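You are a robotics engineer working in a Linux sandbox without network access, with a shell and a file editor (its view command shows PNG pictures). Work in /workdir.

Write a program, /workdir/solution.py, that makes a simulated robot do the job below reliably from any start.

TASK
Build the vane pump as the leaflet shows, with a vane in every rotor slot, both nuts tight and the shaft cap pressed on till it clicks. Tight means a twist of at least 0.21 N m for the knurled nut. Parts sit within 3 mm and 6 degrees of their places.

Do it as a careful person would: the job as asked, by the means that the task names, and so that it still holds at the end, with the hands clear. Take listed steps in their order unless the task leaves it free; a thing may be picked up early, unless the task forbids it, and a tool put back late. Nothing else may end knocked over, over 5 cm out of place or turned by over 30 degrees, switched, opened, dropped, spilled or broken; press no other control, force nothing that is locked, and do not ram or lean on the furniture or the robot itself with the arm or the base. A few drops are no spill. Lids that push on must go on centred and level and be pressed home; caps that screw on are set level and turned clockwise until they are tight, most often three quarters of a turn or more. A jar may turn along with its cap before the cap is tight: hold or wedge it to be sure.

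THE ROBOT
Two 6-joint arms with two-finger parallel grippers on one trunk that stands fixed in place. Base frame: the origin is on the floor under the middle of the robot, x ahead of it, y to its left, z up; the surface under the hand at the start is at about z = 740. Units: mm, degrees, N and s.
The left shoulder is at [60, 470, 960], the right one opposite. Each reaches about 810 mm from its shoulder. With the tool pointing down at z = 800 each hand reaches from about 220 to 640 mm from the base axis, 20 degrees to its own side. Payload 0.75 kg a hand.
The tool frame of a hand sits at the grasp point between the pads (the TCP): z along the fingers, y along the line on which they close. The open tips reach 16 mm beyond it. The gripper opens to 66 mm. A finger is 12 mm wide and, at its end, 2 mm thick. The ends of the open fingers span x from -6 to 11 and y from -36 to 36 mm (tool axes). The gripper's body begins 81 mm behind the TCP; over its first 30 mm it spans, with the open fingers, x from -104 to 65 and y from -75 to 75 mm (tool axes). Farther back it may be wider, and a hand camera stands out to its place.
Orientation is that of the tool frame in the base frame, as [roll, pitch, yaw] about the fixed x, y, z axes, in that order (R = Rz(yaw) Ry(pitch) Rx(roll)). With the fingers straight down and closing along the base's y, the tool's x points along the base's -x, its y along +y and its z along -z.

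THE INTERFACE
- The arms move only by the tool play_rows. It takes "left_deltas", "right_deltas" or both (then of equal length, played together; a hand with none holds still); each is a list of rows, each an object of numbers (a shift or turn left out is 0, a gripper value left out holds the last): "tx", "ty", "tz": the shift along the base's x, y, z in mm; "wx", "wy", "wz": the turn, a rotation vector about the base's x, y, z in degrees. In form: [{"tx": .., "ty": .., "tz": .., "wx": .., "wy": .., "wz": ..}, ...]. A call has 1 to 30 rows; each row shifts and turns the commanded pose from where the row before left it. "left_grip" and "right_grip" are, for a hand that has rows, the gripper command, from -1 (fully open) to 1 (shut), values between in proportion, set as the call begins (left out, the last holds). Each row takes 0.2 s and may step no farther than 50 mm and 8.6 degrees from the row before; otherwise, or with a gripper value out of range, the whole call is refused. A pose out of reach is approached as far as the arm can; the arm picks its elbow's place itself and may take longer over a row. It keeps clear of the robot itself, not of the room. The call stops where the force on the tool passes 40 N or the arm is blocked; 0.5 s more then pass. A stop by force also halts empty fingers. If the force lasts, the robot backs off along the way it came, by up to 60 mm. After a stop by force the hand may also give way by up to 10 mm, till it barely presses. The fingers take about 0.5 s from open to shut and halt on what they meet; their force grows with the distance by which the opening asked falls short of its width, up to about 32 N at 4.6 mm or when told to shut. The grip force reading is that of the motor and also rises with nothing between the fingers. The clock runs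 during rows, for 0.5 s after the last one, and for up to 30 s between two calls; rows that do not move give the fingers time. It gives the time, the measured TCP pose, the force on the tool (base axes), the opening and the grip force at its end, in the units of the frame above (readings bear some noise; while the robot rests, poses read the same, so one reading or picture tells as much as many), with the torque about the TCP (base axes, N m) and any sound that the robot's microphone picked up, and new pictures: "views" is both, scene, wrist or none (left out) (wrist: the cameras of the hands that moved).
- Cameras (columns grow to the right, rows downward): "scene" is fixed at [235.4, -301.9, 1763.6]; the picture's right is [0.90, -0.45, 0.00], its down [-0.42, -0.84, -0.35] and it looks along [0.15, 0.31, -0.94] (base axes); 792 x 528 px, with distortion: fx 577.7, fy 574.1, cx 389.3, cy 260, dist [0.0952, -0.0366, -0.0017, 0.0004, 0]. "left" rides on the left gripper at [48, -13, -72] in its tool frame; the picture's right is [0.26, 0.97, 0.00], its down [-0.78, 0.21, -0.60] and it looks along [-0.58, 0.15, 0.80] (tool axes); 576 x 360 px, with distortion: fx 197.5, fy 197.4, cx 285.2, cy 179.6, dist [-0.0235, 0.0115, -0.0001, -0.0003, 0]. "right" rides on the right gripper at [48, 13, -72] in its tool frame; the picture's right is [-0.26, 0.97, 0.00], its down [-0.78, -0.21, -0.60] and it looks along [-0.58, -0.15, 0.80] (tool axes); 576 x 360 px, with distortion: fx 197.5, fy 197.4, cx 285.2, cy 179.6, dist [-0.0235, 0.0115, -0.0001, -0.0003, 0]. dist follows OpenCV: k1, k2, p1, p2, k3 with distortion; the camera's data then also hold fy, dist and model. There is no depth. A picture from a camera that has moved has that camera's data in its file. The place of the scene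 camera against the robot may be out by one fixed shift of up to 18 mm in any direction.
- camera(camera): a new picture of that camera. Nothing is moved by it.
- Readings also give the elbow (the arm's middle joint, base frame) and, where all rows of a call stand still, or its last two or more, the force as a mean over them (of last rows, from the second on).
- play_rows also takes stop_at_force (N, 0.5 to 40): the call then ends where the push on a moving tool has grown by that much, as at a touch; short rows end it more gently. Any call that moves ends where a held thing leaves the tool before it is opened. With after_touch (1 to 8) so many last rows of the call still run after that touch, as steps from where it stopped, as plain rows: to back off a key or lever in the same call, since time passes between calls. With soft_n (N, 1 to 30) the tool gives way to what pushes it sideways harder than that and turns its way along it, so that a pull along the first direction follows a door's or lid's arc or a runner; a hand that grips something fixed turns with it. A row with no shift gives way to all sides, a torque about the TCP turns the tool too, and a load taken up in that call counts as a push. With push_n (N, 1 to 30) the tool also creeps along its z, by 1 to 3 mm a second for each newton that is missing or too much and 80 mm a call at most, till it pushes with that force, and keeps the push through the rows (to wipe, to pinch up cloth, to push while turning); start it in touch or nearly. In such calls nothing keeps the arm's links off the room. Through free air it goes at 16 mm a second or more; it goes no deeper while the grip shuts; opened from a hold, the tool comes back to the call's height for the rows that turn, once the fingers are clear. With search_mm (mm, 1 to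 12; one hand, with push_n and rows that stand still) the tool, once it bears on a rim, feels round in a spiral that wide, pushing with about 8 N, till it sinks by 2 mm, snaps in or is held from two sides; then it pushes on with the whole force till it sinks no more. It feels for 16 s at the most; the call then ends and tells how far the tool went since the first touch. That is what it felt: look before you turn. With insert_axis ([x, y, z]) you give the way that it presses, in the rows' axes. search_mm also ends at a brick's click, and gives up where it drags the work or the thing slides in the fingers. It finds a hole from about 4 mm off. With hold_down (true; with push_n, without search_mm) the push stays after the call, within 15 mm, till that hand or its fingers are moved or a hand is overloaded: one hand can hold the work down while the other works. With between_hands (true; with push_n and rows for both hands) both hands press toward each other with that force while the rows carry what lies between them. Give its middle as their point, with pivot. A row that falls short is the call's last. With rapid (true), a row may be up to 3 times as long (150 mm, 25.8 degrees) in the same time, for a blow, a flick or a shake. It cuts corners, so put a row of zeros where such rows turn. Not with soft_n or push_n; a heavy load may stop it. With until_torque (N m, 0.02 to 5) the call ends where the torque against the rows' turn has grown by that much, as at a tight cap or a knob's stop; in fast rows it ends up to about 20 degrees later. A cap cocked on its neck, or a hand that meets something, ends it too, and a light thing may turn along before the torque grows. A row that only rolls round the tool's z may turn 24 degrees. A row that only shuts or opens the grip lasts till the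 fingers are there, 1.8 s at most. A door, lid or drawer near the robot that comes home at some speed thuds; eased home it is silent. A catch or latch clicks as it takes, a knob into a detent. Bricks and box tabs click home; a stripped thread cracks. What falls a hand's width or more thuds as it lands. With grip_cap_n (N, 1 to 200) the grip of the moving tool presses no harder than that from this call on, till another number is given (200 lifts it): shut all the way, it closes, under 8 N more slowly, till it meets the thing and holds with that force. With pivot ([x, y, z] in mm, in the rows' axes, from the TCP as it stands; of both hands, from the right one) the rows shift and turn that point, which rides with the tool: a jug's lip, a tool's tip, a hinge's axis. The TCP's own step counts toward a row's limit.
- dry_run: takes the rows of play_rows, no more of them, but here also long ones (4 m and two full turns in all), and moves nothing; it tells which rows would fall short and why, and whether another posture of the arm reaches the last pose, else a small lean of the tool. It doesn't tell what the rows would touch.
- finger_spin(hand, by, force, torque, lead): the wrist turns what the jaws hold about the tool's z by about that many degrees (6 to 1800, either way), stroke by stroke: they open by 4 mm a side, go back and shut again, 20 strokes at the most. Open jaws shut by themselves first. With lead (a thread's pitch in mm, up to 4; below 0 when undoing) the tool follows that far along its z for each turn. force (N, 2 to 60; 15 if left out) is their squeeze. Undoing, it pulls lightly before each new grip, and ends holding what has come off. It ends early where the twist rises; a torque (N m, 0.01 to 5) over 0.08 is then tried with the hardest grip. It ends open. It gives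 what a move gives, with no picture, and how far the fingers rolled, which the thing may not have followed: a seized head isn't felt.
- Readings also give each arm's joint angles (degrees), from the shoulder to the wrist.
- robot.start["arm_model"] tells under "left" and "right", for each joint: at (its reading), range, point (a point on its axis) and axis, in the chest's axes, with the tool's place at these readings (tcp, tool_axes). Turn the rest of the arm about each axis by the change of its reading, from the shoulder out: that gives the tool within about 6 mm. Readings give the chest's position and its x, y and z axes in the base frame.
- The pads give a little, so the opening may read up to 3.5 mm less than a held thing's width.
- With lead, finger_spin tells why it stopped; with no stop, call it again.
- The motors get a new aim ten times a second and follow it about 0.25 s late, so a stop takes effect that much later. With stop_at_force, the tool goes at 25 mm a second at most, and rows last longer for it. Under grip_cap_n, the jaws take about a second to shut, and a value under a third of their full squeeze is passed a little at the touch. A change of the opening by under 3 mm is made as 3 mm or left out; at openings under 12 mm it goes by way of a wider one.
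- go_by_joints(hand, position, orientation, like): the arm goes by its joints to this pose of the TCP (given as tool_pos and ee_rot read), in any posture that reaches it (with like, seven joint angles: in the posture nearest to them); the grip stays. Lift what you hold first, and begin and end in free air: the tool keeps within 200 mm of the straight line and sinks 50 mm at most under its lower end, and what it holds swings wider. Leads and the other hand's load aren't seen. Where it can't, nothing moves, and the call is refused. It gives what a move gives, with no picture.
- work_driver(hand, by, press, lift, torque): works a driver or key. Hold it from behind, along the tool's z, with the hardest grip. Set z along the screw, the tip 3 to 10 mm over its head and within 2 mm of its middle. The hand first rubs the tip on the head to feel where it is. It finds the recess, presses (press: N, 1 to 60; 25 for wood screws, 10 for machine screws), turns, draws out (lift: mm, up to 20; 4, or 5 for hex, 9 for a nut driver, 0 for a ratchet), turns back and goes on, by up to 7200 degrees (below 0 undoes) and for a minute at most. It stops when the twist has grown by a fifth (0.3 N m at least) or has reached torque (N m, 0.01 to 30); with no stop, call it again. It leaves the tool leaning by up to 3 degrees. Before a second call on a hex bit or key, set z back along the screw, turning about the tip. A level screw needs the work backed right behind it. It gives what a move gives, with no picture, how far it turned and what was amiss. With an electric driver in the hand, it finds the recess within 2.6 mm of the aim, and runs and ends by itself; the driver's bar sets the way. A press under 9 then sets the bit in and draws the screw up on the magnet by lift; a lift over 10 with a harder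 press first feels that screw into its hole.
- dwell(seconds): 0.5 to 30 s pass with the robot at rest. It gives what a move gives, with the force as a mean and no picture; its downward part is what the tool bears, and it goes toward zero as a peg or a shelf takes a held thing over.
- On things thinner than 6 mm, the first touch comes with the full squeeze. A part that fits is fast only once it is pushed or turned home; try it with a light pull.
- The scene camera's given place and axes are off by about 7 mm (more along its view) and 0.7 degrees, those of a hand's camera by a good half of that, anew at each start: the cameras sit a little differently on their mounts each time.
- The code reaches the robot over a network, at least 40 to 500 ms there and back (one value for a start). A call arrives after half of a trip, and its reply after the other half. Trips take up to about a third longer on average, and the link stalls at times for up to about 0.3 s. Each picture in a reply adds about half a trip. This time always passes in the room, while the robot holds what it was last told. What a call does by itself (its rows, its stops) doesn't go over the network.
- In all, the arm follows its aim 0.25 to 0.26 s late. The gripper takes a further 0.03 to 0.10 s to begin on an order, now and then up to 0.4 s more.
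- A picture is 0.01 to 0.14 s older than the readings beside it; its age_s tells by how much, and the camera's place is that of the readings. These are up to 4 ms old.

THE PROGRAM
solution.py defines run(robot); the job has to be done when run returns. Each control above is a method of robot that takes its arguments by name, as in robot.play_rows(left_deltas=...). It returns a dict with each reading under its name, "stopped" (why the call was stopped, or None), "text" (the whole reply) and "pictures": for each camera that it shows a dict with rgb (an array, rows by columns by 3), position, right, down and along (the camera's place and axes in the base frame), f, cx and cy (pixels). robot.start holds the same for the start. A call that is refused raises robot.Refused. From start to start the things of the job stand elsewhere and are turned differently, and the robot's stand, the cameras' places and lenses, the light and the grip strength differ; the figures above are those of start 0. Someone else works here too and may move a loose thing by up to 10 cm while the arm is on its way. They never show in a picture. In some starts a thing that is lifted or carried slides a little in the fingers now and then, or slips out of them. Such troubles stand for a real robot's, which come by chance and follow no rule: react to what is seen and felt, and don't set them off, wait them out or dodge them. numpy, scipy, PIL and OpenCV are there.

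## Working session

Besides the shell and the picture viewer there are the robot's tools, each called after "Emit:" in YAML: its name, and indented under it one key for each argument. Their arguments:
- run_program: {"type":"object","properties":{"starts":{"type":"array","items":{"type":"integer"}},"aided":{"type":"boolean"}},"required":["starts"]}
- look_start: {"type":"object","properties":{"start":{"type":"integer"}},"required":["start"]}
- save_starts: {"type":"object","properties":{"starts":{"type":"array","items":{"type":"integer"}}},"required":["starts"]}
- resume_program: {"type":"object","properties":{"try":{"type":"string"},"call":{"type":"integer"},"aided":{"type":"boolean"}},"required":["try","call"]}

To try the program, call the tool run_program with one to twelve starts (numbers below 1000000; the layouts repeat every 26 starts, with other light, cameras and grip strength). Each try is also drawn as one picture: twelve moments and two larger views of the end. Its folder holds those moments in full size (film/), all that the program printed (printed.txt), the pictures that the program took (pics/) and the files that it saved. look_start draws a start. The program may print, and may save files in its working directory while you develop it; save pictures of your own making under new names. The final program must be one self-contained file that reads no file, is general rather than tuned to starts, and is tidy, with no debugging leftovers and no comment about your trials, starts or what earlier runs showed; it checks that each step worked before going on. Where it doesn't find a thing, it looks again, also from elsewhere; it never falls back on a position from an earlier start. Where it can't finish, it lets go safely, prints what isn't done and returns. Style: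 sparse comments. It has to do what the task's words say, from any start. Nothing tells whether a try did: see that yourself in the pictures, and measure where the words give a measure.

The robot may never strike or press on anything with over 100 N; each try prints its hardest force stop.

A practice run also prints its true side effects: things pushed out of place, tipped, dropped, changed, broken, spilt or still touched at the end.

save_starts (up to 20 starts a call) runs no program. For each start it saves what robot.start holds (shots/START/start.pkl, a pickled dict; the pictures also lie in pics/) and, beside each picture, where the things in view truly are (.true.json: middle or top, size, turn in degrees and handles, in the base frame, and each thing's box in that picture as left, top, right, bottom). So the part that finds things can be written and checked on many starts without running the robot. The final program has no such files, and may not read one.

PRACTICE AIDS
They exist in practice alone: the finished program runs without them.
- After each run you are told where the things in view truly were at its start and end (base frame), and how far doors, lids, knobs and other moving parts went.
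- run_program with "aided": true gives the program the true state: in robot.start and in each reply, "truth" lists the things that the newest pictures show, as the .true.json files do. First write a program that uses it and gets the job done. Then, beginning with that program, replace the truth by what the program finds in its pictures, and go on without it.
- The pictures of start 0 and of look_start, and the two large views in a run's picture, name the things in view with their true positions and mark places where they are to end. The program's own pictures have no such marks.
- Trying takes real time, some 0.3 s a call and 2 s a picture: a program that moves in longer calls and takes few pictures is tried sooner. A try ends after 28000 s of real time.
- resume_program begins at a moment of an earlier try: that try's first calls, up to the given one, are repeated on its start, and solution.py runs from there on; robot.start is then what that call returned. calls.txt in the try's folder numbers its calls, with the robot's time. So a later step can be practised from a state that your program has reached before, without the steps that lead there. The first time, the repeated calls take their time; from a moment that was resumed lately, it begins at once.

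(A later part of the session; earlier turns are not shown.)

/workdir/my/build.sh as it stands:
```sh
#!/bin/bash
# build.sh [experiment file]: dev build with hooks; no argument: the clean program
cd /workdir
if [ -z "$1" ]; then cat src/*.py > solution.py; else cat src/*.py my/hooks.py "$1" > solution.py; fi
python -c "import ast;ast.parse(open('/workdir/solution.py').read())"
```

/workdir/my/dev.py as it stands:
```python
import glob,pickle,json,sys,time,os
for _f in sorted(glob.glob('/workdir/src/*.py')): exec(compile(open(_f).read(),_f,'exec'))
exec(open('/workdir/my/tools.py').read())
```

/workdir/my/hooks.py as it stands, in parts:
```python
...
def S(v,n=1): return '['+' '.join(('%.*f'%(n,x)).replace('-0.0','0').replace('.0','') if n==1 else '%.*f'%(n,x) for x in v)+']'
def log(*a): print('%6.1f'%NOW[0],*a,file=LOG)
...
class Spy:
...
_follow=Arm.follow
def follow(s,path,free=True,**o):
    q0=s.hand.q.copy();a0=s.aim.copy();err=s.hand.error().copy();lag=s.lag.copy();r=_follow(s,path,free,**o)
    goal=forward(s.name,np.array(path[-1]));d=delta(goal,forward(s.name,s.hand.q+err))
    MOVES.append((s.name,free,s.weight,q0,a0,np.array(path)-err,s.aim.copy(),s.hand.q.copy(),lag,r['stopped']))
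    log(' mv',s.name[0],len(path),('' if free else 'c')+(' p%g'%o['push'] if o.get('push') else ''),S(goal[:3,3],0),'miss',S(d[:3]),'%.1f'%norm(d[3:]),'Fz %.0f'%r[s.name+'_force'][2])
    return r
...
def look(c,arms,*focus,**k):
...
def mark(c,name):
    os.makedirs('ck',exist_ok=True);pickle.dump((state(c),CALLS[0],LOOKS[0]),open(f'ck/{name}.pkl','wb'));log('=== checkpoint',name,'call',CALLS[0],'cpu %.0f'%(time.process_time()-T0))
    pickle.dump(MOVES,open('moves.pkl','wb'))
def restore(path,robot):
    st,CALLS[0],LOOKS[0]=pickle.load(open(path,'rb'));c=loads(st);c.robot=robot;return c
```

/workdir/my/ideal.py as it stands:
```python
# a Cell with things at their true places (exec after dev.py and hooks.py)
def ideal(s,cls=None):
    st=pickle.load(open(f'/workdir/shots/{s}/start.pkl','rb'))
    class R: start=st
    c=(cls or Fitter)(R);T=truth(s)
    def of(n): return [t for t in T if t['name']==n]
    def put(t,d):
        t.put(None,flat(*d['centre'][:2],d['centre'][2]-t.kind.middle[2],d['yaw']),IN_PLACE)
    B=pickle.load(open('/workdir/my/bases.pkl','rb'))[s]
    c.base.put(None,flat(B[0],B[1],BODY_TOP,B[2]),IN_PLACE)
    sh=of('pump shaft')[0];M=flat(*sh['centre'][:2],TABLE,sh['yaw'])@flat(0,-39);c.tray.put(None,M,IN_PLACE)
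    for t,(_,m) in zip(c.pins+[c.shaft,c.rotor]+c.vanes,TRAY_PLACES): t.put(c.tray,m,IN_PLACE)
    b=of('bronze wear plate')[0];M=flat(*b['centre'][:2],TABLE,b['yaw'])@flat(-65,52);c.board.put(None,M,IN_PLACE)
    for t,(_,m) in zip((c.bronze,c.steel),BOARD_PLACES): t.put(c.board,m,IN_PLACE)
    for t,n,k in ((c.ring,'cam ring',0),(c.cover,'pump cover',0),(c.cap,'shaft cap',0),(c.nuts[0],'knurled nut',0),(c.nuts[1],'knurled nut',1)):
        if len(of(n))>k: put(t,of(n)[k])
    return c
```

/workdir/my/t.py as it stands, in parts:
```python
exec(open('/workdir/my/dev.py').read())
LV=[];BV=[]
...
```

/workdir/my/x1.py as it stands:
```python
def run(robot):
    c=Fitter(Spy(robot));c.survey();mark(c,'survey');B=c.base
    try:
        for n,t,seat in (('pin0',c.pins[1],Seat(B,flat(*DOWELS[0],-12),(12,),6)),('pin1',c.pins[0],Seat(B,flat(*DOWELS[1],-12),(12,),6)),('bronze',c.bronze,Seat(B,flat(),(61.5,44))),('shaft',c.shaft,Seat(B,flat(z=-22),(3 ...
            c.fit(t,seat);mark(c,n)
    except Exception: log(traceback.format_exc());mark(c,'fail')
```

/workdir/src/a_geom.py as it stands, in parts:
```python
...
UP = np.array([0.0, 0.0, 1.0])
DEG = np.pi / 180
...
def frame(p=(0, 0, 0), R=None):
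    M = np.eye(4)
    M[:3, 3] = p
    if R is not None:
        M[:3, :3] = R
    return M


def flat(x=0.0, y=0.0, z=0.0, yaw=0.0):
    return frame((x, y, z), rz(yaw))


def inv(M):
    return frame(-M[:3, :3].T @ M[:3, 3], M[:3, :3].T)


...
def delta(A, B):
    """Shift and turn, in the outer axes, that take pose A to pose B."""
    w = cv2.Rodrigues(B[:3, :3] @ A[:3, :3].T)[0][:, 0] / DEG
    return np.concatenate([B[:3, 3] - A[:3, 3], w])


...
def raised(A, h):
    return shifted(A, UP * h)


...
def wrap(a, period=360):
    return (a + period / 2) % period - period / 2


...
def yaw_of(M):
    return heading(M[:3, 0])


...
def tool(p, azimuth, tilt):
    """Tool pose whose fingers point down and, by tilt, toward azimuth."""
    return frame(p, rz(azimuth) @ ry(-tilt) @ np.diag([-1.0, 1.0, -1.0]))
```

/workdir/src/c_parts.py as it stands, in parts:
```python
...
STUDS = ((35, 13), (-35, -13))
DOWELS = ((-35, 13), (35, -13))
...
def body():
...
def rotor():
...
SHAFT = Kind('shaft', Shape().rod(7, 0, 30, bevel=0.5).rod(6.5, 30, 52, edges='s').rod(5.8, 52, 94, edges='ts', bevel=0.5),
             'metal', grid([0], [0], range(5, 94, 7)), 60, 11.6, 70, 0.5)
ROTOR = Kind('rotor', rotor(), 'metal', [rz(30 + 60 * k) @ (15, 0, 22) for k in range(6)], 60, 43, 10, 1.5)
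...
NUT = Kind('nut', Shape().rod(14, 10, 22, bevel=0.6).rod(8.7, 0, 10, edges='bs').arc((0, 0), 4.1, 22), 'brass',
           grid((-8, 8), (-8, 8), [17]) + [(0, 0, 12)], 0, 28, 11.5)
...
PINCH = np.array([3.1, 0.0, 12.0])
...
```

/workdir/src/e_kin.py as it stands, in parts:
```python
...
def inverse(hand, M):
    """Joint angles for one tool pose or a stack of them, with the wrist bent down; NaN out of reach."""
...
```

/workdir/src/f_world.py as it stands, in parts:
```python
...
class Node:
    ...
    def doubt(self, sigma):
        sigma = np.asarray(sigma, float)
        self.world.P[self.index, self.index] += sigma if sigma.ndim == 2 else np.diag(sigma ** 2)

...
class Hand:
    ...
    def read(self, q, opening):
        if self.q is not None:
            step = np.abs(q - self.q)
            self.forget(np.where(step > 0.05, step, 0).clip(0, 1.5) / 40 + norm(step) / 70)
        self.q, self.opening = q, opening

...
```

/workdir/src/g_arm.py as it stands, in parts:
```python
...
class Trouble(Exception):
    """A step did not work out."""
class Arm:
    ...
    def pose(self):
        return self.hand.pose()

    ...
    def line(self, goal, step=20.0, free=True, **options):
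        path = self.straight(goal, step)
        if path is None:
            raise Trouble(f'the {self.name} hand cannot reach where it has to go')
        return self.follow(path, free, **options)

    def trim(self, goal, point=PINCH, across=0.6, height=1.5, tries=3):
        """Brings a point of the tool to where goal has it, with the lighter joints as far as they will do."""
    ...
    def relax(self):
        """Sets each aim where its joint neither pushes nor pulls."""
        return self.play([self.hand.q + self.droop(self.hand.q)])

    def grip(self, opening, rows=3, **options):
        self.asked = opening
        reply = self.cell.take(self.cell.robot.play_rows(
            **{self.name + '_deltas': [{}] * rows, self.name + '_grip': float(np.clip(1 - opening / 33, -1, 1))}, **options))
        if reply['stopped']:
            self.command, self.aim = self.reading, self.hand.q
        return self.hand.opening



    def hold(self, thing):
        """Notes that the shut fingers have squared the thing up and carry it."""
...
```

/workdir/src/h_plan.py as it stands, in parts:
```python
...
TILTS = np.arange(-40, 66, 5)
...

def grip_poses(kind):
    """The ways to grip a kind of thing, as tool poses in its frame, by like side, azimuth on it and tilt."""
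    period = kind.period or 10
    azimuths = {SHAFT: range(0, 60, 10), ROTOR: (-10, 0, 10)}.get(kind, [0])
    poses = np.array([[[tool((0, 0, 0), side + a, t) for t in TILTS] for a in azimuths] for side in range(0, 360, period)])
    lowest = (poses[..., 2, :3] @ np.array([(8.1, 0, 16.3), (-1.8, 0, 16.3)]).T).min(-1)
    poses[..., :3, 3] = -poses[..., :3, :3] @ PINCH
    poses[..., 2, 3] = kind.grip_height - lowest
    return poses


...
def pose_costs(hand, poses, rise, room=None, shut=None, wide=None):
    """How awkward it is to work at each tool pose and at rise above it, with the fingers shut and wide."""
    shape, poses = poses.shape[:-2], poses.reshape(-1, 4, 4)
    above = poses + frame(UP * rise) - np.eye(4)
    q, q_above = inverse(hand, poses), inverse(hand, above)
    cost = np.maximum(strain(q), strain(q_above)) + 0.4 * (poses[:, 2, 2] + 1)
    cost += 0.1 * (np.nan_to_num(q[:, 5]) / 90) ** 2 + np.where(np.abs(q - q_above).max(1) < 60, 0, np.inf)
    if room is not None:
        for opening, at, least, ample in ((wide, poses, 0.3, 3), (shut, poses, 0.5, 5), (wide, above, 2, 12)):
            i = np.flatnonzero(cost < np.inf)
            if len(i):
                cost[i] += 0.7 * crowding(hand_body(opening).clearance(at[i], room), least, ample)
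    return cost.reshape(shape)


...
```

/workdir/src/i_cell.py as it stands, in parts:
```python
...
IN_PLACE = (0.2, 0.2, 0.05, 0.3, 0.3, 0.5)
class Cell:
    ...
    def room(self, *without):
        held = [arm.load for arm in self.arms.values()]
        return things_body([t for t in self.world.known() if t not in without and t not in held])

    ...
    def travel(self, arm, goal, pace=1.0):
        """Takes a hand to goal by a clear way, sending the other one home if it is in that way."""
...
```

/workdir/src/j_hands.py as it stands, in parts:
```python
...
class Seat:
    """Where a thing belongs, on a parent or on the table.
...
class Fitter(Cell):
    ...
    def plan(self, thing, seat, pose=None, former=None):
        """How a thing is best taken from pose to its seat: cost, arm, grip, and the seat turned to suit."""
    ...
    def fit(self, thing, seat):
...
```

Emit:
run_program:
  starts: [0,3]
  aided: true

```text
start 0: the program ran to its end; ended at 86 s after 48 calls; force stops 0; side effects: pump dowel is still touched; picture: runs/016_start0/film.png
truly, at the start (base frame, mm): bronze wear plate middle [473.0, 201.0, 762.0], turned -84.0 degrees; cam ring middle [378.0, 190.0, 756.0], turned 20.0 degrees; steel port plate middle [576.0, 212.0, 762.0], turned -84.0 degrees; pump cover middle [380.0, 310.0, 755.0], turned 52.0 degrees; dowel pin middle [640.0, -207.0, 778.0], turned -101.0 degrees; dowel pin middle [632.0, -246.0, 778.0], turned -101.0 degrees; pump shaft middle [623.0, -295.0, 791.0], turned -101.0 degrees; slotted rotor middle [604.0, -363.0, 777.0], turned -101.0 degrees; pump vane middle [559.0, -192.0, 770.0], turned -11.0 degrees; pump vane middle [553.0, -227.0, 770.0], turned -11.0 degrees; pump vane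 middle [546.0, -262.0, 770.0], turned -11.0 degrees; pump vane middle [539.0, -298.0, 770.0], turned -11.0 degrees; pump vane middle [532.0, -333.0, 770.0], turned -11.0 degrees; pump vane middle [525.0, -368.0, 770.0], turned -11.0 degrees; knurled nut middle [455.0, -332.0, 751.0], turned -14.0 degrees; knurled nut middle [432.0, -153.0, 751.0], turned -11.0 degrees
truly, at the end (base frame, mm): bronze wear plate middle [473.0, 201.0, 762.0], turned -84.0 degrees; cam ring middle [378.0, 190.0, 756.0], turned 20.0 degrees; steel port plate middle [576.0, 212.0, 762.0], turned -84.0 degrees; pump cover middle [380.0, 310.0, 755.0], turned 52.0 degrees; dowel pin middle [640.0, -207.0, 778.0], turned -101.0 degrees; dowel pin middle [493.0, 35.0, 831.0], turned -29.0 degrees; pump shaft middle [623.0, -295.0, 791.0], turned -101.0 degrees; slotted rotor middle [604.0, -363.0, 777.0], turned -101.0 degrees; pump vane middle [559.0, -192.0, 770.0], turned -11.0 degrees; pump vane middle [553.0, -227.0, 770.0], turned -11.0 degrees; pump vane middle [546.0, -262.0, 770.0], turned -11.0 degrees; pump vane middle [539.0, -298.0, 770.0], turned -11.0 degrees; pump vane middle [532.0, -333.0, 770.0], turned -11.0 degrees; pump vane middle [525.0, -368.0, 770.0], turned -11.0 degrees; knurled nut middle [455.0, -332.0, 751.0], turned -14.0 degrees; knurled nut middle [432.0, -153.0, 751.0], turned -11.0 degrees

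start 3: the program ran to its end; ended at 83 s after 46 calls; force stops 0; side effects: pump dowel is still touched; picture: runs/016_start3/film.png
truly, at the start (base frame, mm): bronze wear plate middle [495.0, 237.0, 762.0], turned -94.0 degrees; cam ring middle [436.0, 387.0, 761.0], turned -76.0 degrees; steel port plate middle [599.0, 230.0, 762.0], turned -94.0 degrees; pump cover middle [563.0, 72.0, 757.0], turned 54.0 degrees; dowel pin middle [547.0, -201.0, 778.0], turned -128.0 degrees; dowel pin middle [523.0, -232.0, 778.0], turned -128.0 degrees; pump shaft middle [492.0, -272.0, 791.0], turned -128.0 degrees; slotted rotor middle [445.0, -324.0, 777.0], turned -128.0 degrees; pump vane middle [482.0, -151.0, 770.0], turned -38.0 degrees; pump vane middle [460.0, -179.0, 770.0], turned -38.0 degrees; pump vane middle [438.0, -208.0, 770.0], turned -38.0 degrees; pump vane middle [416.0, -236.0, 770.0], turned -38.0 degrees; pump vane middle [394.0, -265.0, 770.0], turned -38.0 degrees; pump vane middle [372.0, -293.0, 770.0], turned -38.0 degrees; knurled nut middle [585.0, -78.0, 751.0], turned 11.0 degrees; knurled nut middle [653.0, -276.0, 751.0], turned 43.0 degrees
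truly, at the end (base frame, mm): bronze wear plate middle [495.0, 237.0, 762.0], turned -94.0 degrees; cam ring middle [436.0, 387.0, 761.0], turned -76.0 degrees; steel port plate middle [599.0, 230.0, 762.0], turned -94.0 degrees; pump cover middle [563.0, 72.0, 757.0], turned 54.0 degrees; dowel pin middle [547.0, -201.0, 778.0], turned -128.0 degrees; dowel pin middle [493.0, 35.0, 834.0], turned -39.0 degrees; pump shaft middle [492.0, -272.0, 791.0], turned -128.0 degrees; slotted rotor middle [445.0, -324.0, 777.0], turned -128.0 degrees; pump vane middle [482.0, -151.0, 770.0], turned -38.0 degrees; pump vane middle [460.0, -179.0, 770.0], turned -38.0 degrees; pump vane middle [438.0, -208.0, 770.0], turned -38.0 degrees; pump vane middle [416.0, -236.0, 770.0], turned -38.0 degrees; pump vane middle [394.0, -265.0, 770.0], turned -38.0 degrees; pump vane middle [372.0, -293.0, 770.0], turned -38.0 degrees; knurled nut middle [585.0, -78.0, 751.0], turned 11.0 degrees; knurled nut middle [653.0, -276.0, 751.0], turned 43.0 degrees
```

```bash
cd /workdir; tail -32 runs/016_start0/log.txt | cut -c1-190; tail -22 runs/016_start3/log.txt | cut -c1-190
```

```text
  64.0  mv l 12  [300 400 1000] miss [-0.6 2 -1.9] 0.4 Fz 1
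  68.2  mv r 16  [494 23 892] miss [-0.1 0.4 0.4] 0.3 Fz 3
  69.1 look 9 r[1.9 -1.6 0.3] body:0.44/145 pin:0.60/42 held [31.7 -0.6 57.8] t6.3 inB [-45.9 20.6 27.5 59.3]
  74.3  mv l 19  [431 86 835] miss [-3.8 -2.7 -4.1] 0.3 Fz 2
  75.2 look 10 r[0 0 0] l[8.1 -6.8 6.3] body:0.61/191 pin:0.66/75 held [34.7 -1.3 53.9] t11.3 inB [-39.2 19.8 24.7 58.9]
  77.0  mv r 3  [495 27 877] miss [0.7 -0.7 2.8] 0.3 Fz -0
  77.9 look 11 r[0.7 0.9 0.9] l[-0.1 0.1 -0.1] body:0.54/388 pin:0.58/78 held [34.2 -0.1 53.1] t0.9 inB [-36.2 14.2 15.9 60.8]
  80.0  mv r 4  [495 27 869] miss [1.6 -1 -0.8] 0.1 Fz 3
  80.9 look 12 r[-0.1 0.3 0] l[0.2 0 0.1] body:0.52/441 pin:0.62/79 held [34.6 0.2 52.5] t1.0 inB [-33.5 13.6 1.9 59.9]
  82.3  mv r 1  [496 27 868] miss [-0.5 0.5 -0.4] 0.5 Fz 2
  83.2 look 13 r[-0.2 -0.1 -0.2] l[0 0 0] body:0.53/439 pin:0.57/79 held [34.8 0.2 52.3] t1.2 inB [-35.6 11.8 2 60.8]
  84.4  mv r 1  [496 27 867] miss [-0.3 -0.5 -0.7] 0.2 Fz 0
  85.4  mv r 1  [496 27 867] miss [0.7 -0.6 0] 0.1 Fz 1
  86.2 look 14 r[0 0.2 0.2] l[0 0 0] body:0.54/438 pin:0.66/79 held [34.7 0.2 52.2] t1.0 inB [-34.4 12.9 1.2 60.5]
  86.2 Traceback (most recent call last):
  File "solution.py", line 1695, in run
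    c.fit(t,seat);mark(c,n)
    ~~~~~^^^^^^^^
  File "solution.py", line 1605, in fit
    self.lower(arm, seat, eyes)
    ~~~~~~~~~~^^^^^^^^^^^^^^^^^
  File "solution.py", line 1556, in lower
    arm.sway(self.above(arm, seat, height), self.above(arm, seat, goal), thing.M[:3, 3],
    ~~~~~~~~^^^^^^^^^^^^^^^^^^^^^^^^^^^^^^^^^^^^^^^^^^^^^^^^^^^^^^^^^^^^^^^^^^^^^^^^^^^^
             0.8 + 0.5 * stalls, 0.6 * stalls * bool(thing.kind.period), step / 6.5)
             ^^^^^^^^^^^^^^^^^^^^^^^^^^^^^^^^^^^^^^^^^^^^^^^^^^^^^^^^^^^^^^^^^^^^^^^
  File "solution.py", line 1057, in sway
    return self.follow(path, False, push)
           ~~~~~~~~~~~^^^^^^^^^^^^^^^^^^^
TypeError: follow() takes from 2 to 3 positional arguments but 4 were given

  86.2 === checkpoint fail call 48 cpu 5
  80.1  mv r 1  [497 32 867] miss [0.3 -0.6 0] 0.2 Fz -3
  81.0 look 13 r[0.2 -0.1 -0.2] l[0 0.2 0.1] body:0.61/362 pin:0.63/77 held [33.4 0.3 52.9] t0.8 inB [-34.2 13.4 2.3 50]
  82.1  mv r 1  [497 32 867] miss [0.1 -0.4 0.5] 0.1 Fz -3
  82.9 look 14 r[0 0 0] l[-0.2 -0.1 0] body:0.61/373 pin:0.65/77 held [33.3 0.4 53] t0.7 inB [-34.8 13 3.4 50]
  82.9 Traceback (most recent call last):
  File "solution.py", line 1695, in run
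    c.fit(t,seat);mark(c,n)
    ~~~~~^^^^^^^^
  File "solution.py", line 1605, in fit
    self.lower(arm, seat, eyes)
    ~~~~~~~~~~^^^^^^^^^^^^^^^^^
  File "solution.py", line 1556, in lower
    arm.sway(self.above(arm, seat, height), self.above(arm, seat, goal), thing.M[:3, 3],
    ~~~~~~~~^^^^^^^^^^^^^^^^^^^^^^^^^^^^^^^^^^^^^^^^^^^^^^^^^^^^^^^^^^^^^^^^^^^^^^^^^^^^
             0.8 + 0.5 * stalls, 0.6 * stalls * bool(thing.kind.period), step / 6.5)
             ^^^^^^^^^^^^^^^^^^^^^^^^^^^^^^^^^^^^^^^^^^^^^^^^^^^^^^^^^^^^^^^^^^^^^^^
  File "solution.py", line 1057, in sway
    return self.follow(path, False, push)
           ~~~~~~~~~~~^^^^^^^^^^^^^^^^^^^
TypeError: follow() takes from 2 to 3 positional arguments but 4 were given

  82.9 === checkpoint fail call 46 cpu 6
```

```bash
cd /workdir; python - <<'E'
s=open('my/hooks.py').read()
s=s.replace("def follow(s,path,free=True,**o):\n","def follow(s,path,free=True,push=0.0,**o):\n    o['push']=push\n")
open('my/hooks.py','w').write(s)
E
my/build.sh my/x1.py
```

```text
(no output)
```

Emit:
run_program:
  starts: [0,3]
  aided: true

```text
start 0: the program ran to its end; ended at 326 s after 197 calls; force stops 0; side effects: none; picture: runs/017_start0/film.png
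truly, at the start (base frame, mm): bronze wear plate middle [473.0, 201.0, 762.0], turned -84.0 degrees; cam ring middle [378.0, 190.0, 756.0], turned 20.0 degrees; steel port plate middle [576.0, 212.0, 762.0], turned -84.0 degrees; pump cover middle [380.0, 310.0, 755.0], turned 52.0 degrees; dowel pin middle [640.0, -207.0, 778.0], turned -101.0 degrees; dowel pin middle [632.0, -246.0, 778.0], turned -101.0 degrees; pump shaft middle [623.0, -295.0, 791.0], turned -101.0 degrees; slotted rotor middle [604.0, -363.0, 777.0], turned -101.0 degrees; pump vane middle [559.0, -192.0, 770.0], turned -11.0 degrees; pump vane middle [553.0, -227.0, 770.0], turned -11.0 degrees; pump vane middle [546.0, -262.0, 770.0], turned -11.0 degrees; pump vane middle [539.0, -298.0, 770.0], turned -11.0 degrees; pump vane middle [532.0, -333.0, 770.0], turned -11.0 degrees; pump vane middle [525.0, -368.0, 770.0], turned -11.0 degrees; knurled nut middle [455.0, -332.0, 751.0], turned -14.0 degrees; knurled nut middle [432.0, -153.0, 751.0], turned -11.0 degrees
truly, at the end (base frame, mm): bronze wear plate middle [480.0, 0.0, 806.0], turned -90.0 degrees; cam ring middle [378.0, 190.0, 756.0], turned 20.0 degrees; steel port plate middle [576.0, 212.0, 762.0], turned -84.0 degrees; pump cover middle [380.0, 310.0, 755.0], turned 52.0 degrees; dowel pin middle [467.0, -35.0, 818.0], turned -79.0 degrees; dowel pin middle [493.0, 35.0, 818.0], turned -34.0 degrees; pump shaft middle [480.0, 0.0, 827.0], turned -90.0 degrees; slotted rotor middle [604.0, -363.0, 777.0], turned -101.0 degrees; pump vane middle [559.0, -192.0, 770.0], turned -11.0 degrees; pump vane middle [553.0, -227.0, 770.0], turned -11.0 degrees; pump vane middle [546.0, -262.0, 770.0], turned -11.0 degrees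; pump vane middle [539.0, -298.0, 770.0], turned -11.0 degrees; pump vane middle [532.0, -333.0, 770.0], turned -11.0 degrees; pump vane middle [525.0, -368.0, 770.0], turned -11.0 degrees; knurled nut middle [455.0, -332.0, 751.0], turned -14.0 degrees; knurled nut middle [432.0, -153.0, 751.0], turned -11.0 degrees

start 3: the program ran to its end; ended at 296 s after 179 calls; force stops 0; side effects: none; picture: runs/017_start3/film.png
truly, at the start (base frame, mm): bronze wear plate middle [495.0, 237.0, 762.0], turned -94.0 degrees; cam ring middle [436.0, 387.0, 761.0], turned -76.0 degrees; steel port plate middle [599.0, 230.0, 762.0], turned -94.0 degrees; pump cover middle [563.0, 72.0, 757.0], turned 54.0 degrees; dowel pin middle [547.0, -201.0, 778.0], turned -128.0 degrees; dowel pin middle [523.0, -232.0, 778.0], turned -128.0 degrees; pump shaft middle [492.0, -272.0, 791.0], turned -128.0 degrees; slotted rotor middle [445.0, -324.0, 777.0], turned -128.0 degrees; pump vane middle [482.0, -151.0, 770.0], turned -38.0 degrees; pump vane middle [460.0, -179.0, 770.0], turned -38.0 degrees; pump vane middle [438.0, -208.0, 770.0], turned -38.0 degrees; pump vane middle [416.0, -236.0, 770.0], turned -38.0 degrees; pump vane middle [394.0, -265.0, 770.0], turned -38.0 degrees; pump vane middle [372.0, -293.0, 770.0], turned -38.0 degrees; knurled nut middle [585.0, -78.0, 751.0], turned 11.0 degrees; knurled nut middle [653.0, -276.0, 751.0], turned 43.0 degrees
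truly, at the end (base frame, mm): bronze wear plate middle [480.0, 0.0, 806.0], turned -90.0 degrees; cam ring middle [436.0, 387.0, 761.0], turned -76.0 degrees; steel port plate middle [599.0, 230.0, 762.0], turned -94.0 degrees; pump cover middle [563.0, 72.0, 757.0], turned 54.0 degrees; dowel pin middle [467.0, -35.0, 818.0], turned -113.0 degrees; dowel pin middle [493.0, 35.0, 818.0], turned -38.0 degrees; pump shaft middle [480.0, 0.0, 827.0], turned -90.0 degrees; slotted rotor middle [445.0, -324.0, 777.0], turned -128.0 degrees; pump vane middle [482.0, -151.0, 770.0], turned -38.0 degrees; pump vane middle [460.0, -179.0, 770.0], turned -38.0 degrees; pump vane middle [438.0, -208.0, 770.0], turned -38.0 degrees; pump vane middle [416.0, -236.0, 770.0], turned -38.0 degrees; pump vane middle [394.0, -265.0, 770.0], turned -38.0 degrees; pump vane middle [372.0, -293.0, 770.0], turned -38.0 degrees; knurled nut middle [585.0, -78.0, 751.0], turned 11.0 degrees; knurled nut middle [653.0, -276.0, 751.0], turned 43.0 degrees
```

```bash
cd /workdir; for s in 0 3; do grep -E "off|seated|===|TEXT|STOP|Error|Trouble|grip" runs/017_start$s/log.txt | cut -c1-150; done
```

```text
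  13.0  grip l 66.0 -> 66.0 [-0.1 -0.1 -0.2]
  15.9  grip l 22 -> 21.8 [0.8 -0.2 -0.9]
  18.4  grip l 66.0 -> 65.8 [0 0 -0.1]
  24.1  grip r 66.0 -> 66.0 [-0.1 0.3 0]
  26.8  grip r 22 -> 21.9 [-0.1 0 0.5]
  29.7  grip r 66.0 -> 66.0 [-0.2 0 -0.1]
  41.4 === checkpoint survey call 21 cpu 3
  46.8  grip r 24 -> 23.6 [0.1 -0.3 -0.3]
  55.9  grip r 0 -> 4.6 [0.4 -0.1 0.2]
  90.5    off [-0.3 -0.7 11.5 0.2 0.1 0.4] goal 10.5
  94.1    off [-0.1 0.2 6.6 0.2 -0.4 0.1] goal 7.0
  96.8  grip r 13 -> 12.8 [0 0.4 0.4]
  99.5    seated [0 0.1 1.6 -0.1 0 0]
  99.5 === checkpoint pin0 call 58 cpu 5
 104.6  grip r 24 -> 23.7 [-0.1 0 0.4]
 114.7  grip r 0 -> 4.6 [0 0.7 0.4]
 138.1    off [1.6 -0.3 8.9 0.4 -0.2 0.2] goal 12.5
 141.6    off [0.8 -0.7 2.6 0.7 0.4 -0.2] goal 4.5
 144.2  grip r 13 -> 12.8 [0 0 0.1]
 147.0    seated [0.1 0.1 -0.8 -0.1 0.2 0]
 147.0 === checkpoint pin1 call 92 cpu 8
 158.6  grip l 66.0 -> 65.8 [-0.2 0.2 -0.3]
 168.9  grip l 0 -> 57.8 [0.4 0.1 0]
 206.9    off [-0.8 -1.1 58.2 -0.1 -0.1 0.1] goal 58.8
 210.4    off [-1.2 -1.3 55 -0.1 -0.1 -0.2] goal 53.7
 213.7    off [0.2 -0.2 48.3 -0.2 -0.2 0.1] goal 46.0
 217.2    off [0.5 -0.3 44.8 0.1 -0.4 -0.2] goal 43.8
 220.7    off [0.1 -0.9 42.4 0.1 0 -0.1] goal 40.3
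 224.4    off [0.1 -0.5 39.3 0.1 -0.1 0.3] goal 37.9
 227.7    off [0.1 -0.6 30.9 0 -0.2 0.1] goal 27.3
 231.2    off [0 -0.5 21.8 -0.1 -0.5 -0.1] goal 18.9
 234.8    off [-0.7 -0.3 14.3 -0.1 0.1 0] goal 9.8
 238.1    off [-1.2 -0.2 5.2 0.1 -0.1 0] goal 2.3
 241.2    off [-0.7 0 1.9 0.2 0 -0.3] goal -1.5
 244.5    off [-0.5 0 1.9 0.1 -0.1 -0.4] goal -1.5
 247.8    off [-0.5 0 1.6 0.3 -0.3 -0.6] goal -1.5
 250.5  grip l 65 -> 64.8 [0.1 -0.2 1.1]
 253.3    seated [-0.1 0.4 2.1 -0.1 -0.5 -0.3]
 253.3 === checkpoint bronze call 155 cpu 14
 262.6  grip r 29.6 -> 29.7 [-0.4 -0.1 -0.8]
 272.2  grip r 0 -> 10.7 [-0.2 0.1 -0.2]
 309.3    off [1.1 -0.1 26.3 -0.2 0.5 -0.3] goal 32.0
 312.8    off [1.8 -0.5 19.6 -0.4 -0.7 0.1] goal 21.8
 316.3    off [0.9 0.1 14.1 0 0 0.1] goal 15.1
 319.8    off [0.1 -0.1 2.4 -0.7 0.5 0.1] goal 2.5
 322.5  grip r 18.6 -> 18.8 [0.1 0.2 0.3]
 325.6    seated [0 0.2 0.4 -0.1 0.1 0]
 325.6 === checkpoint shaft call 197 cpu 18
  12.4  grip l 66.0 -> 66.0 [-0.1 0 -0.2]
  15.0  grip l 22 -> 22.4 [-0.2 0.1 -0.2]
  17.4  grip l 66.0 -> 66.0 [-0.4 0.2 0.1]
  23.1  grip r 66.0 -> 66.0 [-0.2 0 0.1]
  25.7  grip r 22 -> 22.0 [-0.2 0.3 -0.1]
  28.9  grip r 66.0 -> 65.9 [-0.1 0 0]
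  39.9 === checkpoint survey call 21 cpu 2
  47.5  grip r 24 -> 24.5 [-1 0.6 -1.1]
  55.5  grip r 0 -> 4.4 [0.1 -0.2 -0.1]
  82.3    off [0 -0.8 9.5 -0.4 0 0.1] goal 9.9
  85.7    off [0 0 2.7 0.8 0.4 0.1] goal 5.0
  88.6  grip r 13 -> 13.4 [0 0.3 0.2]
  91.4    seated [0.1 0.2 0.1 0.2 -0.3 0]
  91.4 === checkpoint pin0 call 51 cpu 6
  97.2  grip r 24 -> 24.4 [-0.2 -0.1 -0.5]
 106.2  grip r 0 -> 4.6 [-0.8 0.1 -1.4]
 132.0    off [-2 -1.1 11.7 -0.4 -0.4 -0.2] goal 9.1
 135.4    off [0.2 0.6 3.3 0.4 -0.5 -0.2] goal 7.2
 137.8  grip r 13 -> 12.6 [0.1 -0.2 0.2]
 140.5    seated [0.1 0 0.3 0.2 0 0]
 140.5 === checkpoint pin1 call 87 cpu 9
 152.2  grip l 66.0 -> 66.0 [0.2 -0.1 0.1]
 159.3  grip l 0 -> 57.7 [0.2 0 -0.1]
 187.0    off [-0.4 0.5 59.8 0.2 0 0] goal 59.6
 190.4    off [0.3 -0.5 57.2 -0.1 0 -0.1] goal 55.3
 193.6    off [0.5 -0.3 48.5 -0.3 -4.9 -0.2] goal 46.0
 201.7    off [0.2 -0.1 46 0 -0.2 0.3] goal 46.0
 205.1    off [0.1 -0.7 41.3 -0.2 0 0.1] goal 41.5
 208.5    off [0 -0.7 37.8 -0.3 0 0] goal 36.8
 211.9    off [-0.2 -0.4 26.8 0 0 -0.3] goal 25.8
 215.3    off [-0.4 -0.2 15.4 0.2 0 0.1] goal 14.8
 218.8    off [-1 -0.6 2.9 0.2 0.5 -0.4] goal 3.4
 222.1    off [-0.6 -0.2 1.2 0.2 0 0] goal -1.5
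 225.3    off [-0.6 0 1.1 0.1 0.3 -0.1] goal -1.5
 228.0  grip l 65 -> 64.7 [0.3 0.1 -0.1]
 230.7    seated [-0.3 0.3 1.5 0.5 -0.1 -0.3]
 230.7 === checkpoint bronze call 140 cpu 14
 236.9  grip r 29.6 -> 29.6 [-0.3 -0.3 -0.2]
 244.4  grip r 0 -> 10.8 [0.7 -0.9 -0.2]
 283.5    off [1.7 -0.9 20.2 -1 -0.2 -0.3] goal 28.2
 286.9    off [1.1 0 11.9 0.3 0.2 0.2] goal 15.7
 290.1    off [0.2 0.7 2 0.2 0.5 0] goal 2.5
 292.7  grip r 18.6 -> 19.0 [-0.7 -0.3 -0.1]
 295.8    seated [0.1 0.2 1.3 0.3 0 0]
 295.8 === checkpoint shaft call 179 cpu 19
```

```bash
cd /workdir; ls runs/017_start0/film; python -c "
import cv2;im=cv2.imread('runs/017_start0/film.png');print(im.shape)"; python - <<'E'
import json,glob
for f in sorted(glob.glob('/workdir/shots/0/pics/*.true.json'))[:1]:
    d=json.load(open(f));print(f,str(d)[:700])
E
```

```text
00_0s.png
01_17s.png
02_33s.png
03_59s.png
04_78s.png
05_102s.png
06_122s.png
07_154s.png
08_181s.png
09_230s.png
10_275s.png
11_326s.png
(1000, 1280, 3)
/workdir/shots/0/pics/000_left.true.json {'time_s': 0.0, 'things': [{'name': 'bronze wear plate', 'centre': [473.0, 201.0, 762.0], 'size': [96.0, 58.0, 8.0], 'yaw': -84.0, 'tilt': 0, 'foot_top_z': [758.0, 766.0], 'box': [287, 154, 331, 180]}, {'name': 'cam ring', 'centre': [378.0, 190.0, 756.0], 'size': [96.0, 58.0, 22.0], 'yaw': 20.0, 'tilt': 6, 'foot_top_z': [739.0, 772.0], 'box': [304, 101, 335, 152]}, {'name': 'steel port plate', 'centre': [576.0, 212.0, 762.0], 'size': [96.0, 58.0, 8.0], 'yaw': -84.0, 'tilt': 0, 'foot_top_z': [758.0, 766.0], 'box': [279, 188, 317, 208]}, {'name': 'pump cover', 'centre': [380.0, 310.0, 755.0], 'size': [96.0, 58.0, 19.0], 'yaw': 52.0, 'tilt': 7, 'foot_top_z': [739.0, 772.0], 'box': [349, 119, 38
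```

View /workdir/runs/017_start0/film.png

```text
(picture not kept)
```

```bash
cd /workdir; python - <<'E'
import re
s=open('src/h_plan.py').read()
s=s.replace('''def grip_poses(kind):
    """The ways to grip a kind of thing, as tool poses in its frame, by like side, azimuth on it and tilt."""
    period = kind.period or 10
    azimuths = {SHAFT: range(0, 60, 10), ROTOR: (-10, 0, 10)}.get(kind, [0])
    poses = np.array([[[tool((0, 0, 0), side + a, t) for t in TILTS] for a in azimuths] for side in range(0, 360, period)])
    lowest = (poses[..., 2, :3] @ np.array([(8.1, 0, 16.3), (-1.8, 0, 16.3)]).T).min(-1)
    poses[..., :3, 3] = -poses[..., :3, :3] @ PINCH
    poses[..., 2, 3] = kind.grip_height - lowest
    return poses
''','''def pinches(azimuths, height):
    """Tool poses, by azimuth and tilt, that pinch the z axis with the fingertips down to height."""
    poses = np.array([[tool((0, 0, 0), a, t) for t in TILTS] for a in azimuths])
    lowest = (poses[..., 2, :3] @ np.array([(8.1, 0, 16.3), (-1.8, 0, 16.3)]).T).min(-1)
    poses[..., :3, 3] = -poses[..., :3, :3] @ PINCH
    poses[..., 2, 3] = height - lowest
    return poses


@functools.lru_cache(None)
def grip_poses(kind):
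    """The ways to grip a kind of thing, as tool poses in its frame, by like side, azimuth on it and tilt."""
    azimuths = np.array({SHAFT: range(0, 60, 10), ROTOR: (-10, 0, 10)}.get(kind, [0]))
    return np.array([pinches(side + azimuths, kind.grip_height) for side in range(0, 360, kind.period or 10)])
''')
s=s.replace('''    above = poses + frame(UP * rise) - np.eye(4)
''','''    above, near = (poses + frame(UP * h) - np.eye(4) for h in (rise, 2))
''')
s=s.replace("((wide, poses, 0.3, 3), (shut, poses, 0.5, 5), (wide, above, 2, 12))","((wide, near, 0.3, 3), (shut, near, 0.5, 4), (wide, above, 2, 12))")
open('src/h_plan.py','w').write(s)
s=open('src/g_arm.py').read()
s=s.replace("return self.hand.opening\n\n\n\n","return self.hand.opening\n\n")
open('src/g_arm.py','w').write(s)
E
cat > src/k_build.py <<'E'
# ---------------------------------------------------------------- the pump, step by step

SWEEP = np.arange(0, 360, 10)


class Builder(Fitter):
    def stroke(self, axis, kind, height, angles, without, arms=None):
        """The easiest turn about an axis by the first of angles that suits: cost, arm, first grip, angle."""
        grips, best = pinches(SWEEP, height), (np.inf, None, None, 0)
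        for arm in arms or self.arms.values():
            cost = pose_costs(arm.name, axis @ grips, 35, self.room(*without), kind.width, kind.width + 9)
            roll = inverse(arm.name, axis @ grips)[..., [3, 5]]
            for k, angle in enumerate(angles):
                steps = [int(np.sign(angle)) * n for n in range(int(abs(angle) / 10 + 0.9) + 1)]
                total = np.max([np.roll(cost, -n, 0) for n in steps], 0) + 0.15 * k + np.maximum(10 - TILTS, 0) / 60
                jumps = np.nan_to_num(np.abs(np.diff([np.roll(roll, -n, 0) for n in steps], axis=0))).max((0, -1), initial=0)
                total += np.where(jumps < 45, (jumps / 45) ** 2, np.inf)
                i = np.unravel_index(total.argmin(), total.shape)
                best = min(best, (total[i], arm, grips[i], angle), key=lambda b: b[0])
        return best

    def wind(self, arm, axis, start, angle, free=False, step=8.0, **options):
        """Takes the tool from the pose start round a vertical axis."""
        n = int(abs(angle) / step) + 1
        path = inverse(arm.name, np.array([axis @ flat(yaw=angle * k / n) @ inv(axis) @ start for k in range(1, n + 1)]))
        if np.isnan(path).any():
            raise Trouble(f'the {arm.name} hand cannot make the turn')
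        return arm.follow(path, free, **options)

    def turn_rotor(self, yaw):
        """Turns the rotor, by the top of its shaft, to a yaw on the body."""
        def missing():
            return wrap(yaw - yaw_of(self.rotor.M))

        _, arm, grip, _ = self.stroke(self.base.pose(), SHAFT, 60, [missing() + 5 * np.sign(missing())], [self.shaft])
        if not arm:
            raise Trouble('no hand can turn the shaft')
        self.travel(arm, raised(self.base.pose() @ grip, 26))
        arm.grip(26, 2)
        self.look([arm], self.base)
        arm.line(self.base.pose() @ grip, 7)
        self.look([arm], self.base)
        arm.trim(self.base.pose() @ grip, across=1.3, height=3)
        if not -3.8 < arm.grip(0, 4) - SHAFT.width < 1.8:
            raise Trouble('the fingers missed the shaft')
        for _ in range(3):
            start = arm.pose()
            self.wind(arm, self.base.pose(), start, missing())
            for part in (self.rotor, self.shaft):
                part.M = part.M @ flat(yaw=delta(start, arm.pose())[5])
            self.rotor.doubt((0.2, 0.2, 0, 0, 0, 4))
            self.look(list(self.arms.values()), self.base)
            log('   rotor', S([yaw_of(self.rotor.M), yaw_of(self.shaft.M), missing()]))
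            if abs(missing()) < 2.5:
                break
        arm.relax()
        arm.grip(24)
        arm.line(raised(arm.pose(), 30), 8)

    def fit_vanes(self):
        for k, vane in enumerate(self.vanes):
            seat = Seat(self.rotor, flat(yaw=-60 - 60 * k) @ flat(16.3), (22,), 13)
            if k:
                self.turn_rotor(60 * k)
            self.fit(vane, seat)
            mark(self, f'vane{k}')


E
cat > my/x2.py <<'E'
def run(robot):
    c=restore('/workdir/runs/017_start0/ck/shaft.pkl',Spy(robot));c.__class__=Builder;B=c.base
    try:
        for n,t,seat in (('rotor',c.rotor,Seat(B,flat(z=8),(64,22))),('ring',c.ring,Seat(B,flat(z=8),(53.5,36,22)))):
            c.fit(t,seat);mark(c,n)
        c.fit_vanes()
    except Exception: log(traceback.format_exc());mark(c,'fail')
E
cat > /tmp/w/pv.py <<'E'
exec(open('/workdir/my/dev.py').read())
exec(open('/workdir/my/hooks.py').read());exec(open('/workdir/my/ideal.py').read())
def tl(g): return round(np.arcsin(-g[2,0])/DEG)
for s in map(int,sys.argv[1:]):
  c=ideal(s,Builder);o='%2d %s '%(s,S(c.base.M[:2,3],0));B=c.base;t0=time.time()
  for t,M in ((c.pins[1],flat(*DOWELS[0],-12)),(c.pins[0],flat(*DOWELS[1],-12)),(c.bronze,flat()),(c.shaft,flat(z=-22)),(c.rotor,flat(z=8)),(c.ring,flat(z=8))): t.put(B,M,IN_PLACE)
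  for v in (c.vanes[0],c.vanes[5]):
    for a in (0,-30,-60,-90,-120):
      cost,arm,g,se=c.plan(v,Seat(c.rotor,flat(yaw=a)@flat(16.3),(22,),13))
      o+='%s%+d %.1f,'%(arm.name[0],tl(g),cost) if arm else '--,'
    o+=' | '
  for ang in (65,-65):
    cost,arm,g,an=c.stroke(B.pose(),SHAFT,60,[ang],[c.shaft]);o+=' turn %s%+d %.1f'%(arm.name[0],tl(g),cost) if arm else ' turn --'
  for t,M in ((c.steel,flat(z=30)),(c.cover,flat(z=38))): t.put(B,M,IN_PLACE)
  for n,st in zip(c.nuts,STUDS): n.put(B,flat(*st,51),IN_PLACE)
  for n,st in zip(c.nuts,STUDS):
    cost,arm,g,an=c.stroke(n.pose(),NUT,11.5,[-150,-130,-110,-90,-70,-50,-30],[n]);o+=' nut %s%+d %d %.1f'%(arm.name[0],tl(g),an,cost) if arm else ' nut --'
  print(o,'%.0fs'%(time.time()-t0))
E
cd /tmp/w; timeout 550 python pv.py 0 1 2 3 4 5 6 7 8 9 10 11 12 13
```

```text
 0 [481 0] --,r+20 0.4,r+20 0.4,r+30 0.5,--, | --,r+20 0.4,r+20 0.4,r+25 0.8,--, |  turn r+30 0.3 turn r+30 0.3 nut r+30 -90 0.7 nut l+25 -110 0.6 1s
 1 [476 96] --,r+40 0.6,r+45 0.7,--,--, | --,r+45 1.2,r+45 1.0,--,--, |  turn l+10 0.1 turn l+10 0.1 nut l+25 -110 0.5 nut l+10 -150 0.2 1s
 2 [530 50] --,--,--,--,--, | --,r+40 0.6,r+40 0.7,r+60 1.9,--, |  turn l+30 0.3 turn l+30 0.3 nut l+40 -70 1.1 nut l+30 -110 0.6 1s
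 3 [481 -9] --,r+20 0.5,r+20 0.5,r+25 0.6,--, | --,r+20 0.5,r+20 0.5,r+30 0.6,--, |  turn r+30 0.2 turn r+30 0.2 nut r+30 -110 0.6 nut l+30 -110 0.6 1s
 4 [528 -58] --,r+20 0.4,r+20 0.4,r+30 0.5,r+55 2.7, | --,r+20 0.4,r+20 0.4,r+20 0.6,r+55 3.9, |  turn r+30 0.2 turn r+30 0.2 nut r+30 -90 0.7 nut r+35 -90 0.9 1s
 5 [479 102] --,r+40 0.6,r+45 0.7,--,--, | --,r+40 0.7,r+45 0.8,--,--, |  turn l+10 0.1 turn l+10 0.1 nut l+25 -110 0.5 nut l+10 -150 0.2 1s
 6 [480 100] --,r+35 1.1,r+55 1.0,--,--, | --,--,--,--,--, |  turn l+10 0.1 turn l+10 0.1 nut l+25 -110 0.5 nut l+10 -150 0.2 1s
 7 [530 -50] --,r+35 0.6,r+35 0.6,r+35 0.6,--, | --,r+20 0.4,r+20 0.4,r+25 0.6,--, |  turn r+30 0.3 turn r+30 0.3 nut r+30 -90 0.7 nut r+35 -70 0.9 1s
 8 [479 85] --,r+35 0.5,l+30 0.5,l+30 0.5,l+60 1.8, | --,r+35 0.6,r+40 0.7,--,--, |  turn l+10 0.1 turn l+10 0.1 nut l+30 -110 0.6 nut l+10 -150 0.2 1s
 9 [476 1] --,r+20 0.4,r+20 0.4,r+25 0.8,--, | --,r+15 0.6,r+15 0.6,r-30 1.2,--, |  turn l+30 0.2 turn l+30 0.2 nut r+30 -110 0.7 nut l+25 -110 0.5 1s
10 [481 -105] r+10 1.1,r+15 0.4,r+15 0.4,r+15 0.5,r-5 1.4, | r+10 1.2,r+15 0.4,r+15 0.4,r+20 0.5,r-5 1.4, |  turn r+10 0.1 turn r+10 0.1 nut r+10 -150 0.2 nut r+20 -150 0.4 1s
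11 [478 103] --,r+40 0.6,r+45 0.7,--,--, | --,r+45 1.5,r+50 1.1,--,--, |  turn l+10 0.1 turn l+10 0.1 nut l+30 -130 0.5 nut l+10 -150 0.2 1s
12 [478 -103] r+10 1.2,r+15 0.4,r+15 0.4,r+20 0.5,r-5 1.4, | r+10 1.3,r+10 0.9,r+10 0.9,r-10 0.9,r-5 1.4, |  turn r+10 0.1 turn r+10 0.1 nut r+10 -150 0.2 nut r+20 -150 0.3 1s
13 [481 49] --,r+30 0.4,r+30 0.5,r+55 0.8,--, | --,r+25 0.6,r+30 0.7,r+55 0.9,--, |  turn l+20 0.1 turn l+20 0.1 nut l+35 -90 0.8 nut l+15 -150 0.3 1s
```

```bash
cat > /tmp/w/pv2.py <<'E'
exec(open('/workdir/my/dev.py').read())
exec(open('/workdir/my/hooks.py').read());exec(open('/workdir/my/ideal.py').read())
def tl(g): return round(np.arcsin(-g[2,0])/DEG)
for s in map(int,sys.argv[1:]):
  c=ideal(s,Builder);o='%2d %s tray %s %.0f: '%(s,S(c.base.M[:2,3],0),S(c.tray.M[:2,3],0),yaw_of(c.tray.M));B=c.base;t0=time.time()
  for t,M in ((c.pins[1],flat(*DOWELS[0],-12)),(c.pins[0],flat(*DOWELS[1],-12)),(c.bronze,flat()),(c.shaft,flat(z=-22)),(c.rotor,flat(z=8)),(c.ring,flat(z=8))): t.put(B,M,IN_PLACE)
  for v in c.vanes:
    cost,arm,g,se,a=min((c.plan(v,Seat(c.rotor,flat(yaw=a)@flat(16.3),(22,),13))+(a,) for a in (-30,-45,-60,-75,-90,-120,-135)),key=lambda b:b[0])
    o+=('%s%+d %.1f@%d,'%(arm.name[0],tl(g),cost,a) if cost>0.9 else '.') if arm else '--,'
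  print(o)
E
cd /tmp/w; timeout 550 python pv2.py $(seq 0 25)
```

```text
 0 [481 0] tray [585 -288] -101: ......
 1 [476 96] tray [483 -191] -83: .....r+45 1.0@-60,
 2 [530 50] tray [563 -196] -124: --,.....
 3 [481 -9] tray [461 -248] -128: ......
 4 [528 -58] tray [566 -276] -89: ......
 5 [479 102] tray [457 -204] -97: ......
 6 [480 100] tray [572 -188] -69: r+55 1.0@-60,r+55 1.0@-60,r+55 1.3@-60,r+50 1.9@-60,--,--,
 7 [530 -50] tray [579 -261] -102: ......
 8 [479 85] tray [466 -120] -94: ......
 9 [476 1] tray [478 -254] -75: ......
10 [481 -105] tray [551 -353] -71: ......
11 [478 103] tray [496 -147] -75: ....r+50 0.9@-60,r+50 1.1@-60,
12 [478 -103] tray [445 -380] -103: ......
13 [481 49] tray [599 -226] -95: ......
14 [530 100] tray [595 -272] -87: ...r+55 0.9@-60,r+55 1.3@-60,r+50 1.7@-60,
15 [476 -7] tray [431 -230] -100: ......
16 [479 49] tray [442 -154] -86: ......
17 [529 -1] tray [604 -215] -116: --,.....
18 [477 -56] tray [530 -260] -69: ......
19 [480 -55] tray [585 -261] -77: ......
20 [476 -110] tray [534 -332] -84: ......
21 [530 0] tray [565 -279] -96: ......
22 [482 94] tray [493 -200] -103: ......
23 [481 1] tray [425 -228] -80: ......
24 [481 -11] tray [517 -296] -99: ......
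25 [483 -56] tray [542 -347] -85: ......
```

```bash
cd /workdir; my/build.sh my/x2.py
```

```text
(no output)
```

Emit:
resume_program:
  try: "017_start0"
  call: 197
  aided: true

```text
start 0: the program ran to its end; ended at 492 s after 93 calls; force stops 0; side effects: none; picture: runs/018_start0/film.png
truly, at the start (base frame, mm): bronze wear plate middle [473.0, 201.0, 762.0], turned -84.0 degrees; cam ring middle [378.0, 190.0, 756.0], turned 20.0 degrees; steel port plate middle [576.0, 212.0, 762.0], turned -84.0 degrees; pump cover middle [380.0, 310.0, 755.0], turned 52.0 degrees; dowel pin middle [640.0, -207.0, 778.0], turned -101.0 degrees; dowel pin middle [632.0, -246.0, 778.0], turned -101.0 degrees; pump shaft middle [623.0, -295.0, 791.0], turned -101.0 degrees; slotted rotor middle [604.0, -363.0, 777.0], turned -101.0 degrees; pump vane middle [559.0, -192.0, 770.0], turned -11.0 degrees; pump vane middle [553.0, -227.0, 770.0], turned -11.0 degrees; pump vane middle [546.0, -262.0, 770.0], turned -11.0 degrees; pump vane middle [539.0, -298.0, 770.0], turned -11.0 degrees; pump vane middle [532.0, -333.0, 770.0], turned -11.0 degrees; pump vane middle [525.0, -368.0, 770.0], turned -11.0 degrees; knurled nut middle [455.0, -332.0, 751.0], turned -14.0 degrees; knurled nut middle [432.0, -153.0, 751.0], turned -11.0 degrees
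truly, at the end (base frame, mm): bronze wear plate middle [480.0, 0.0, 806.0], turned -90.0 degrees; cam ring middle [480.0, 0.0, 821.0], turned 90.0 degrees; steel port plate middle [576.0, 212.0, 762.0], turned -84.0 degrees; pump cover middle [380.0, 310.0, 755.0], turned 52.0 degrees; dowel pin middle [467.0, -35.0, 818.0], turned -79.0 degrees; dowel pin middle [493.0, 35.0, 818.0], turned -34.0 degrees; pump shaft middle [480.0, 0.0, 827.0], turned -90.0 degrees; slotted rotor middle [480.0, 0.0, 821.0], turned 30.0 degrees; pump vane middle [559.0, -192.0, 770.0], turned -11.0 degrees; pump vane middle [553.0, -227.0, 770.0], turned -11.0 degrees; pump vane middle [546.0, -262.0, 770.0], turned -11.0 degrees; pump vane middle [539.0, -298.0, 770.0], turned -11.0 degrees; pump vane middle [532.0, -333.0, 770.0], turned -11.0 degrees; pump vane middle [525.0, -368.0, 770.0], turned -11.0 degrees; knurled nut middle [455.0, -332.0, 751.0], turned -14.0 degrees; knurled nut middle [432.0, -153.0, 751.0], turned -11.0 degrees
```

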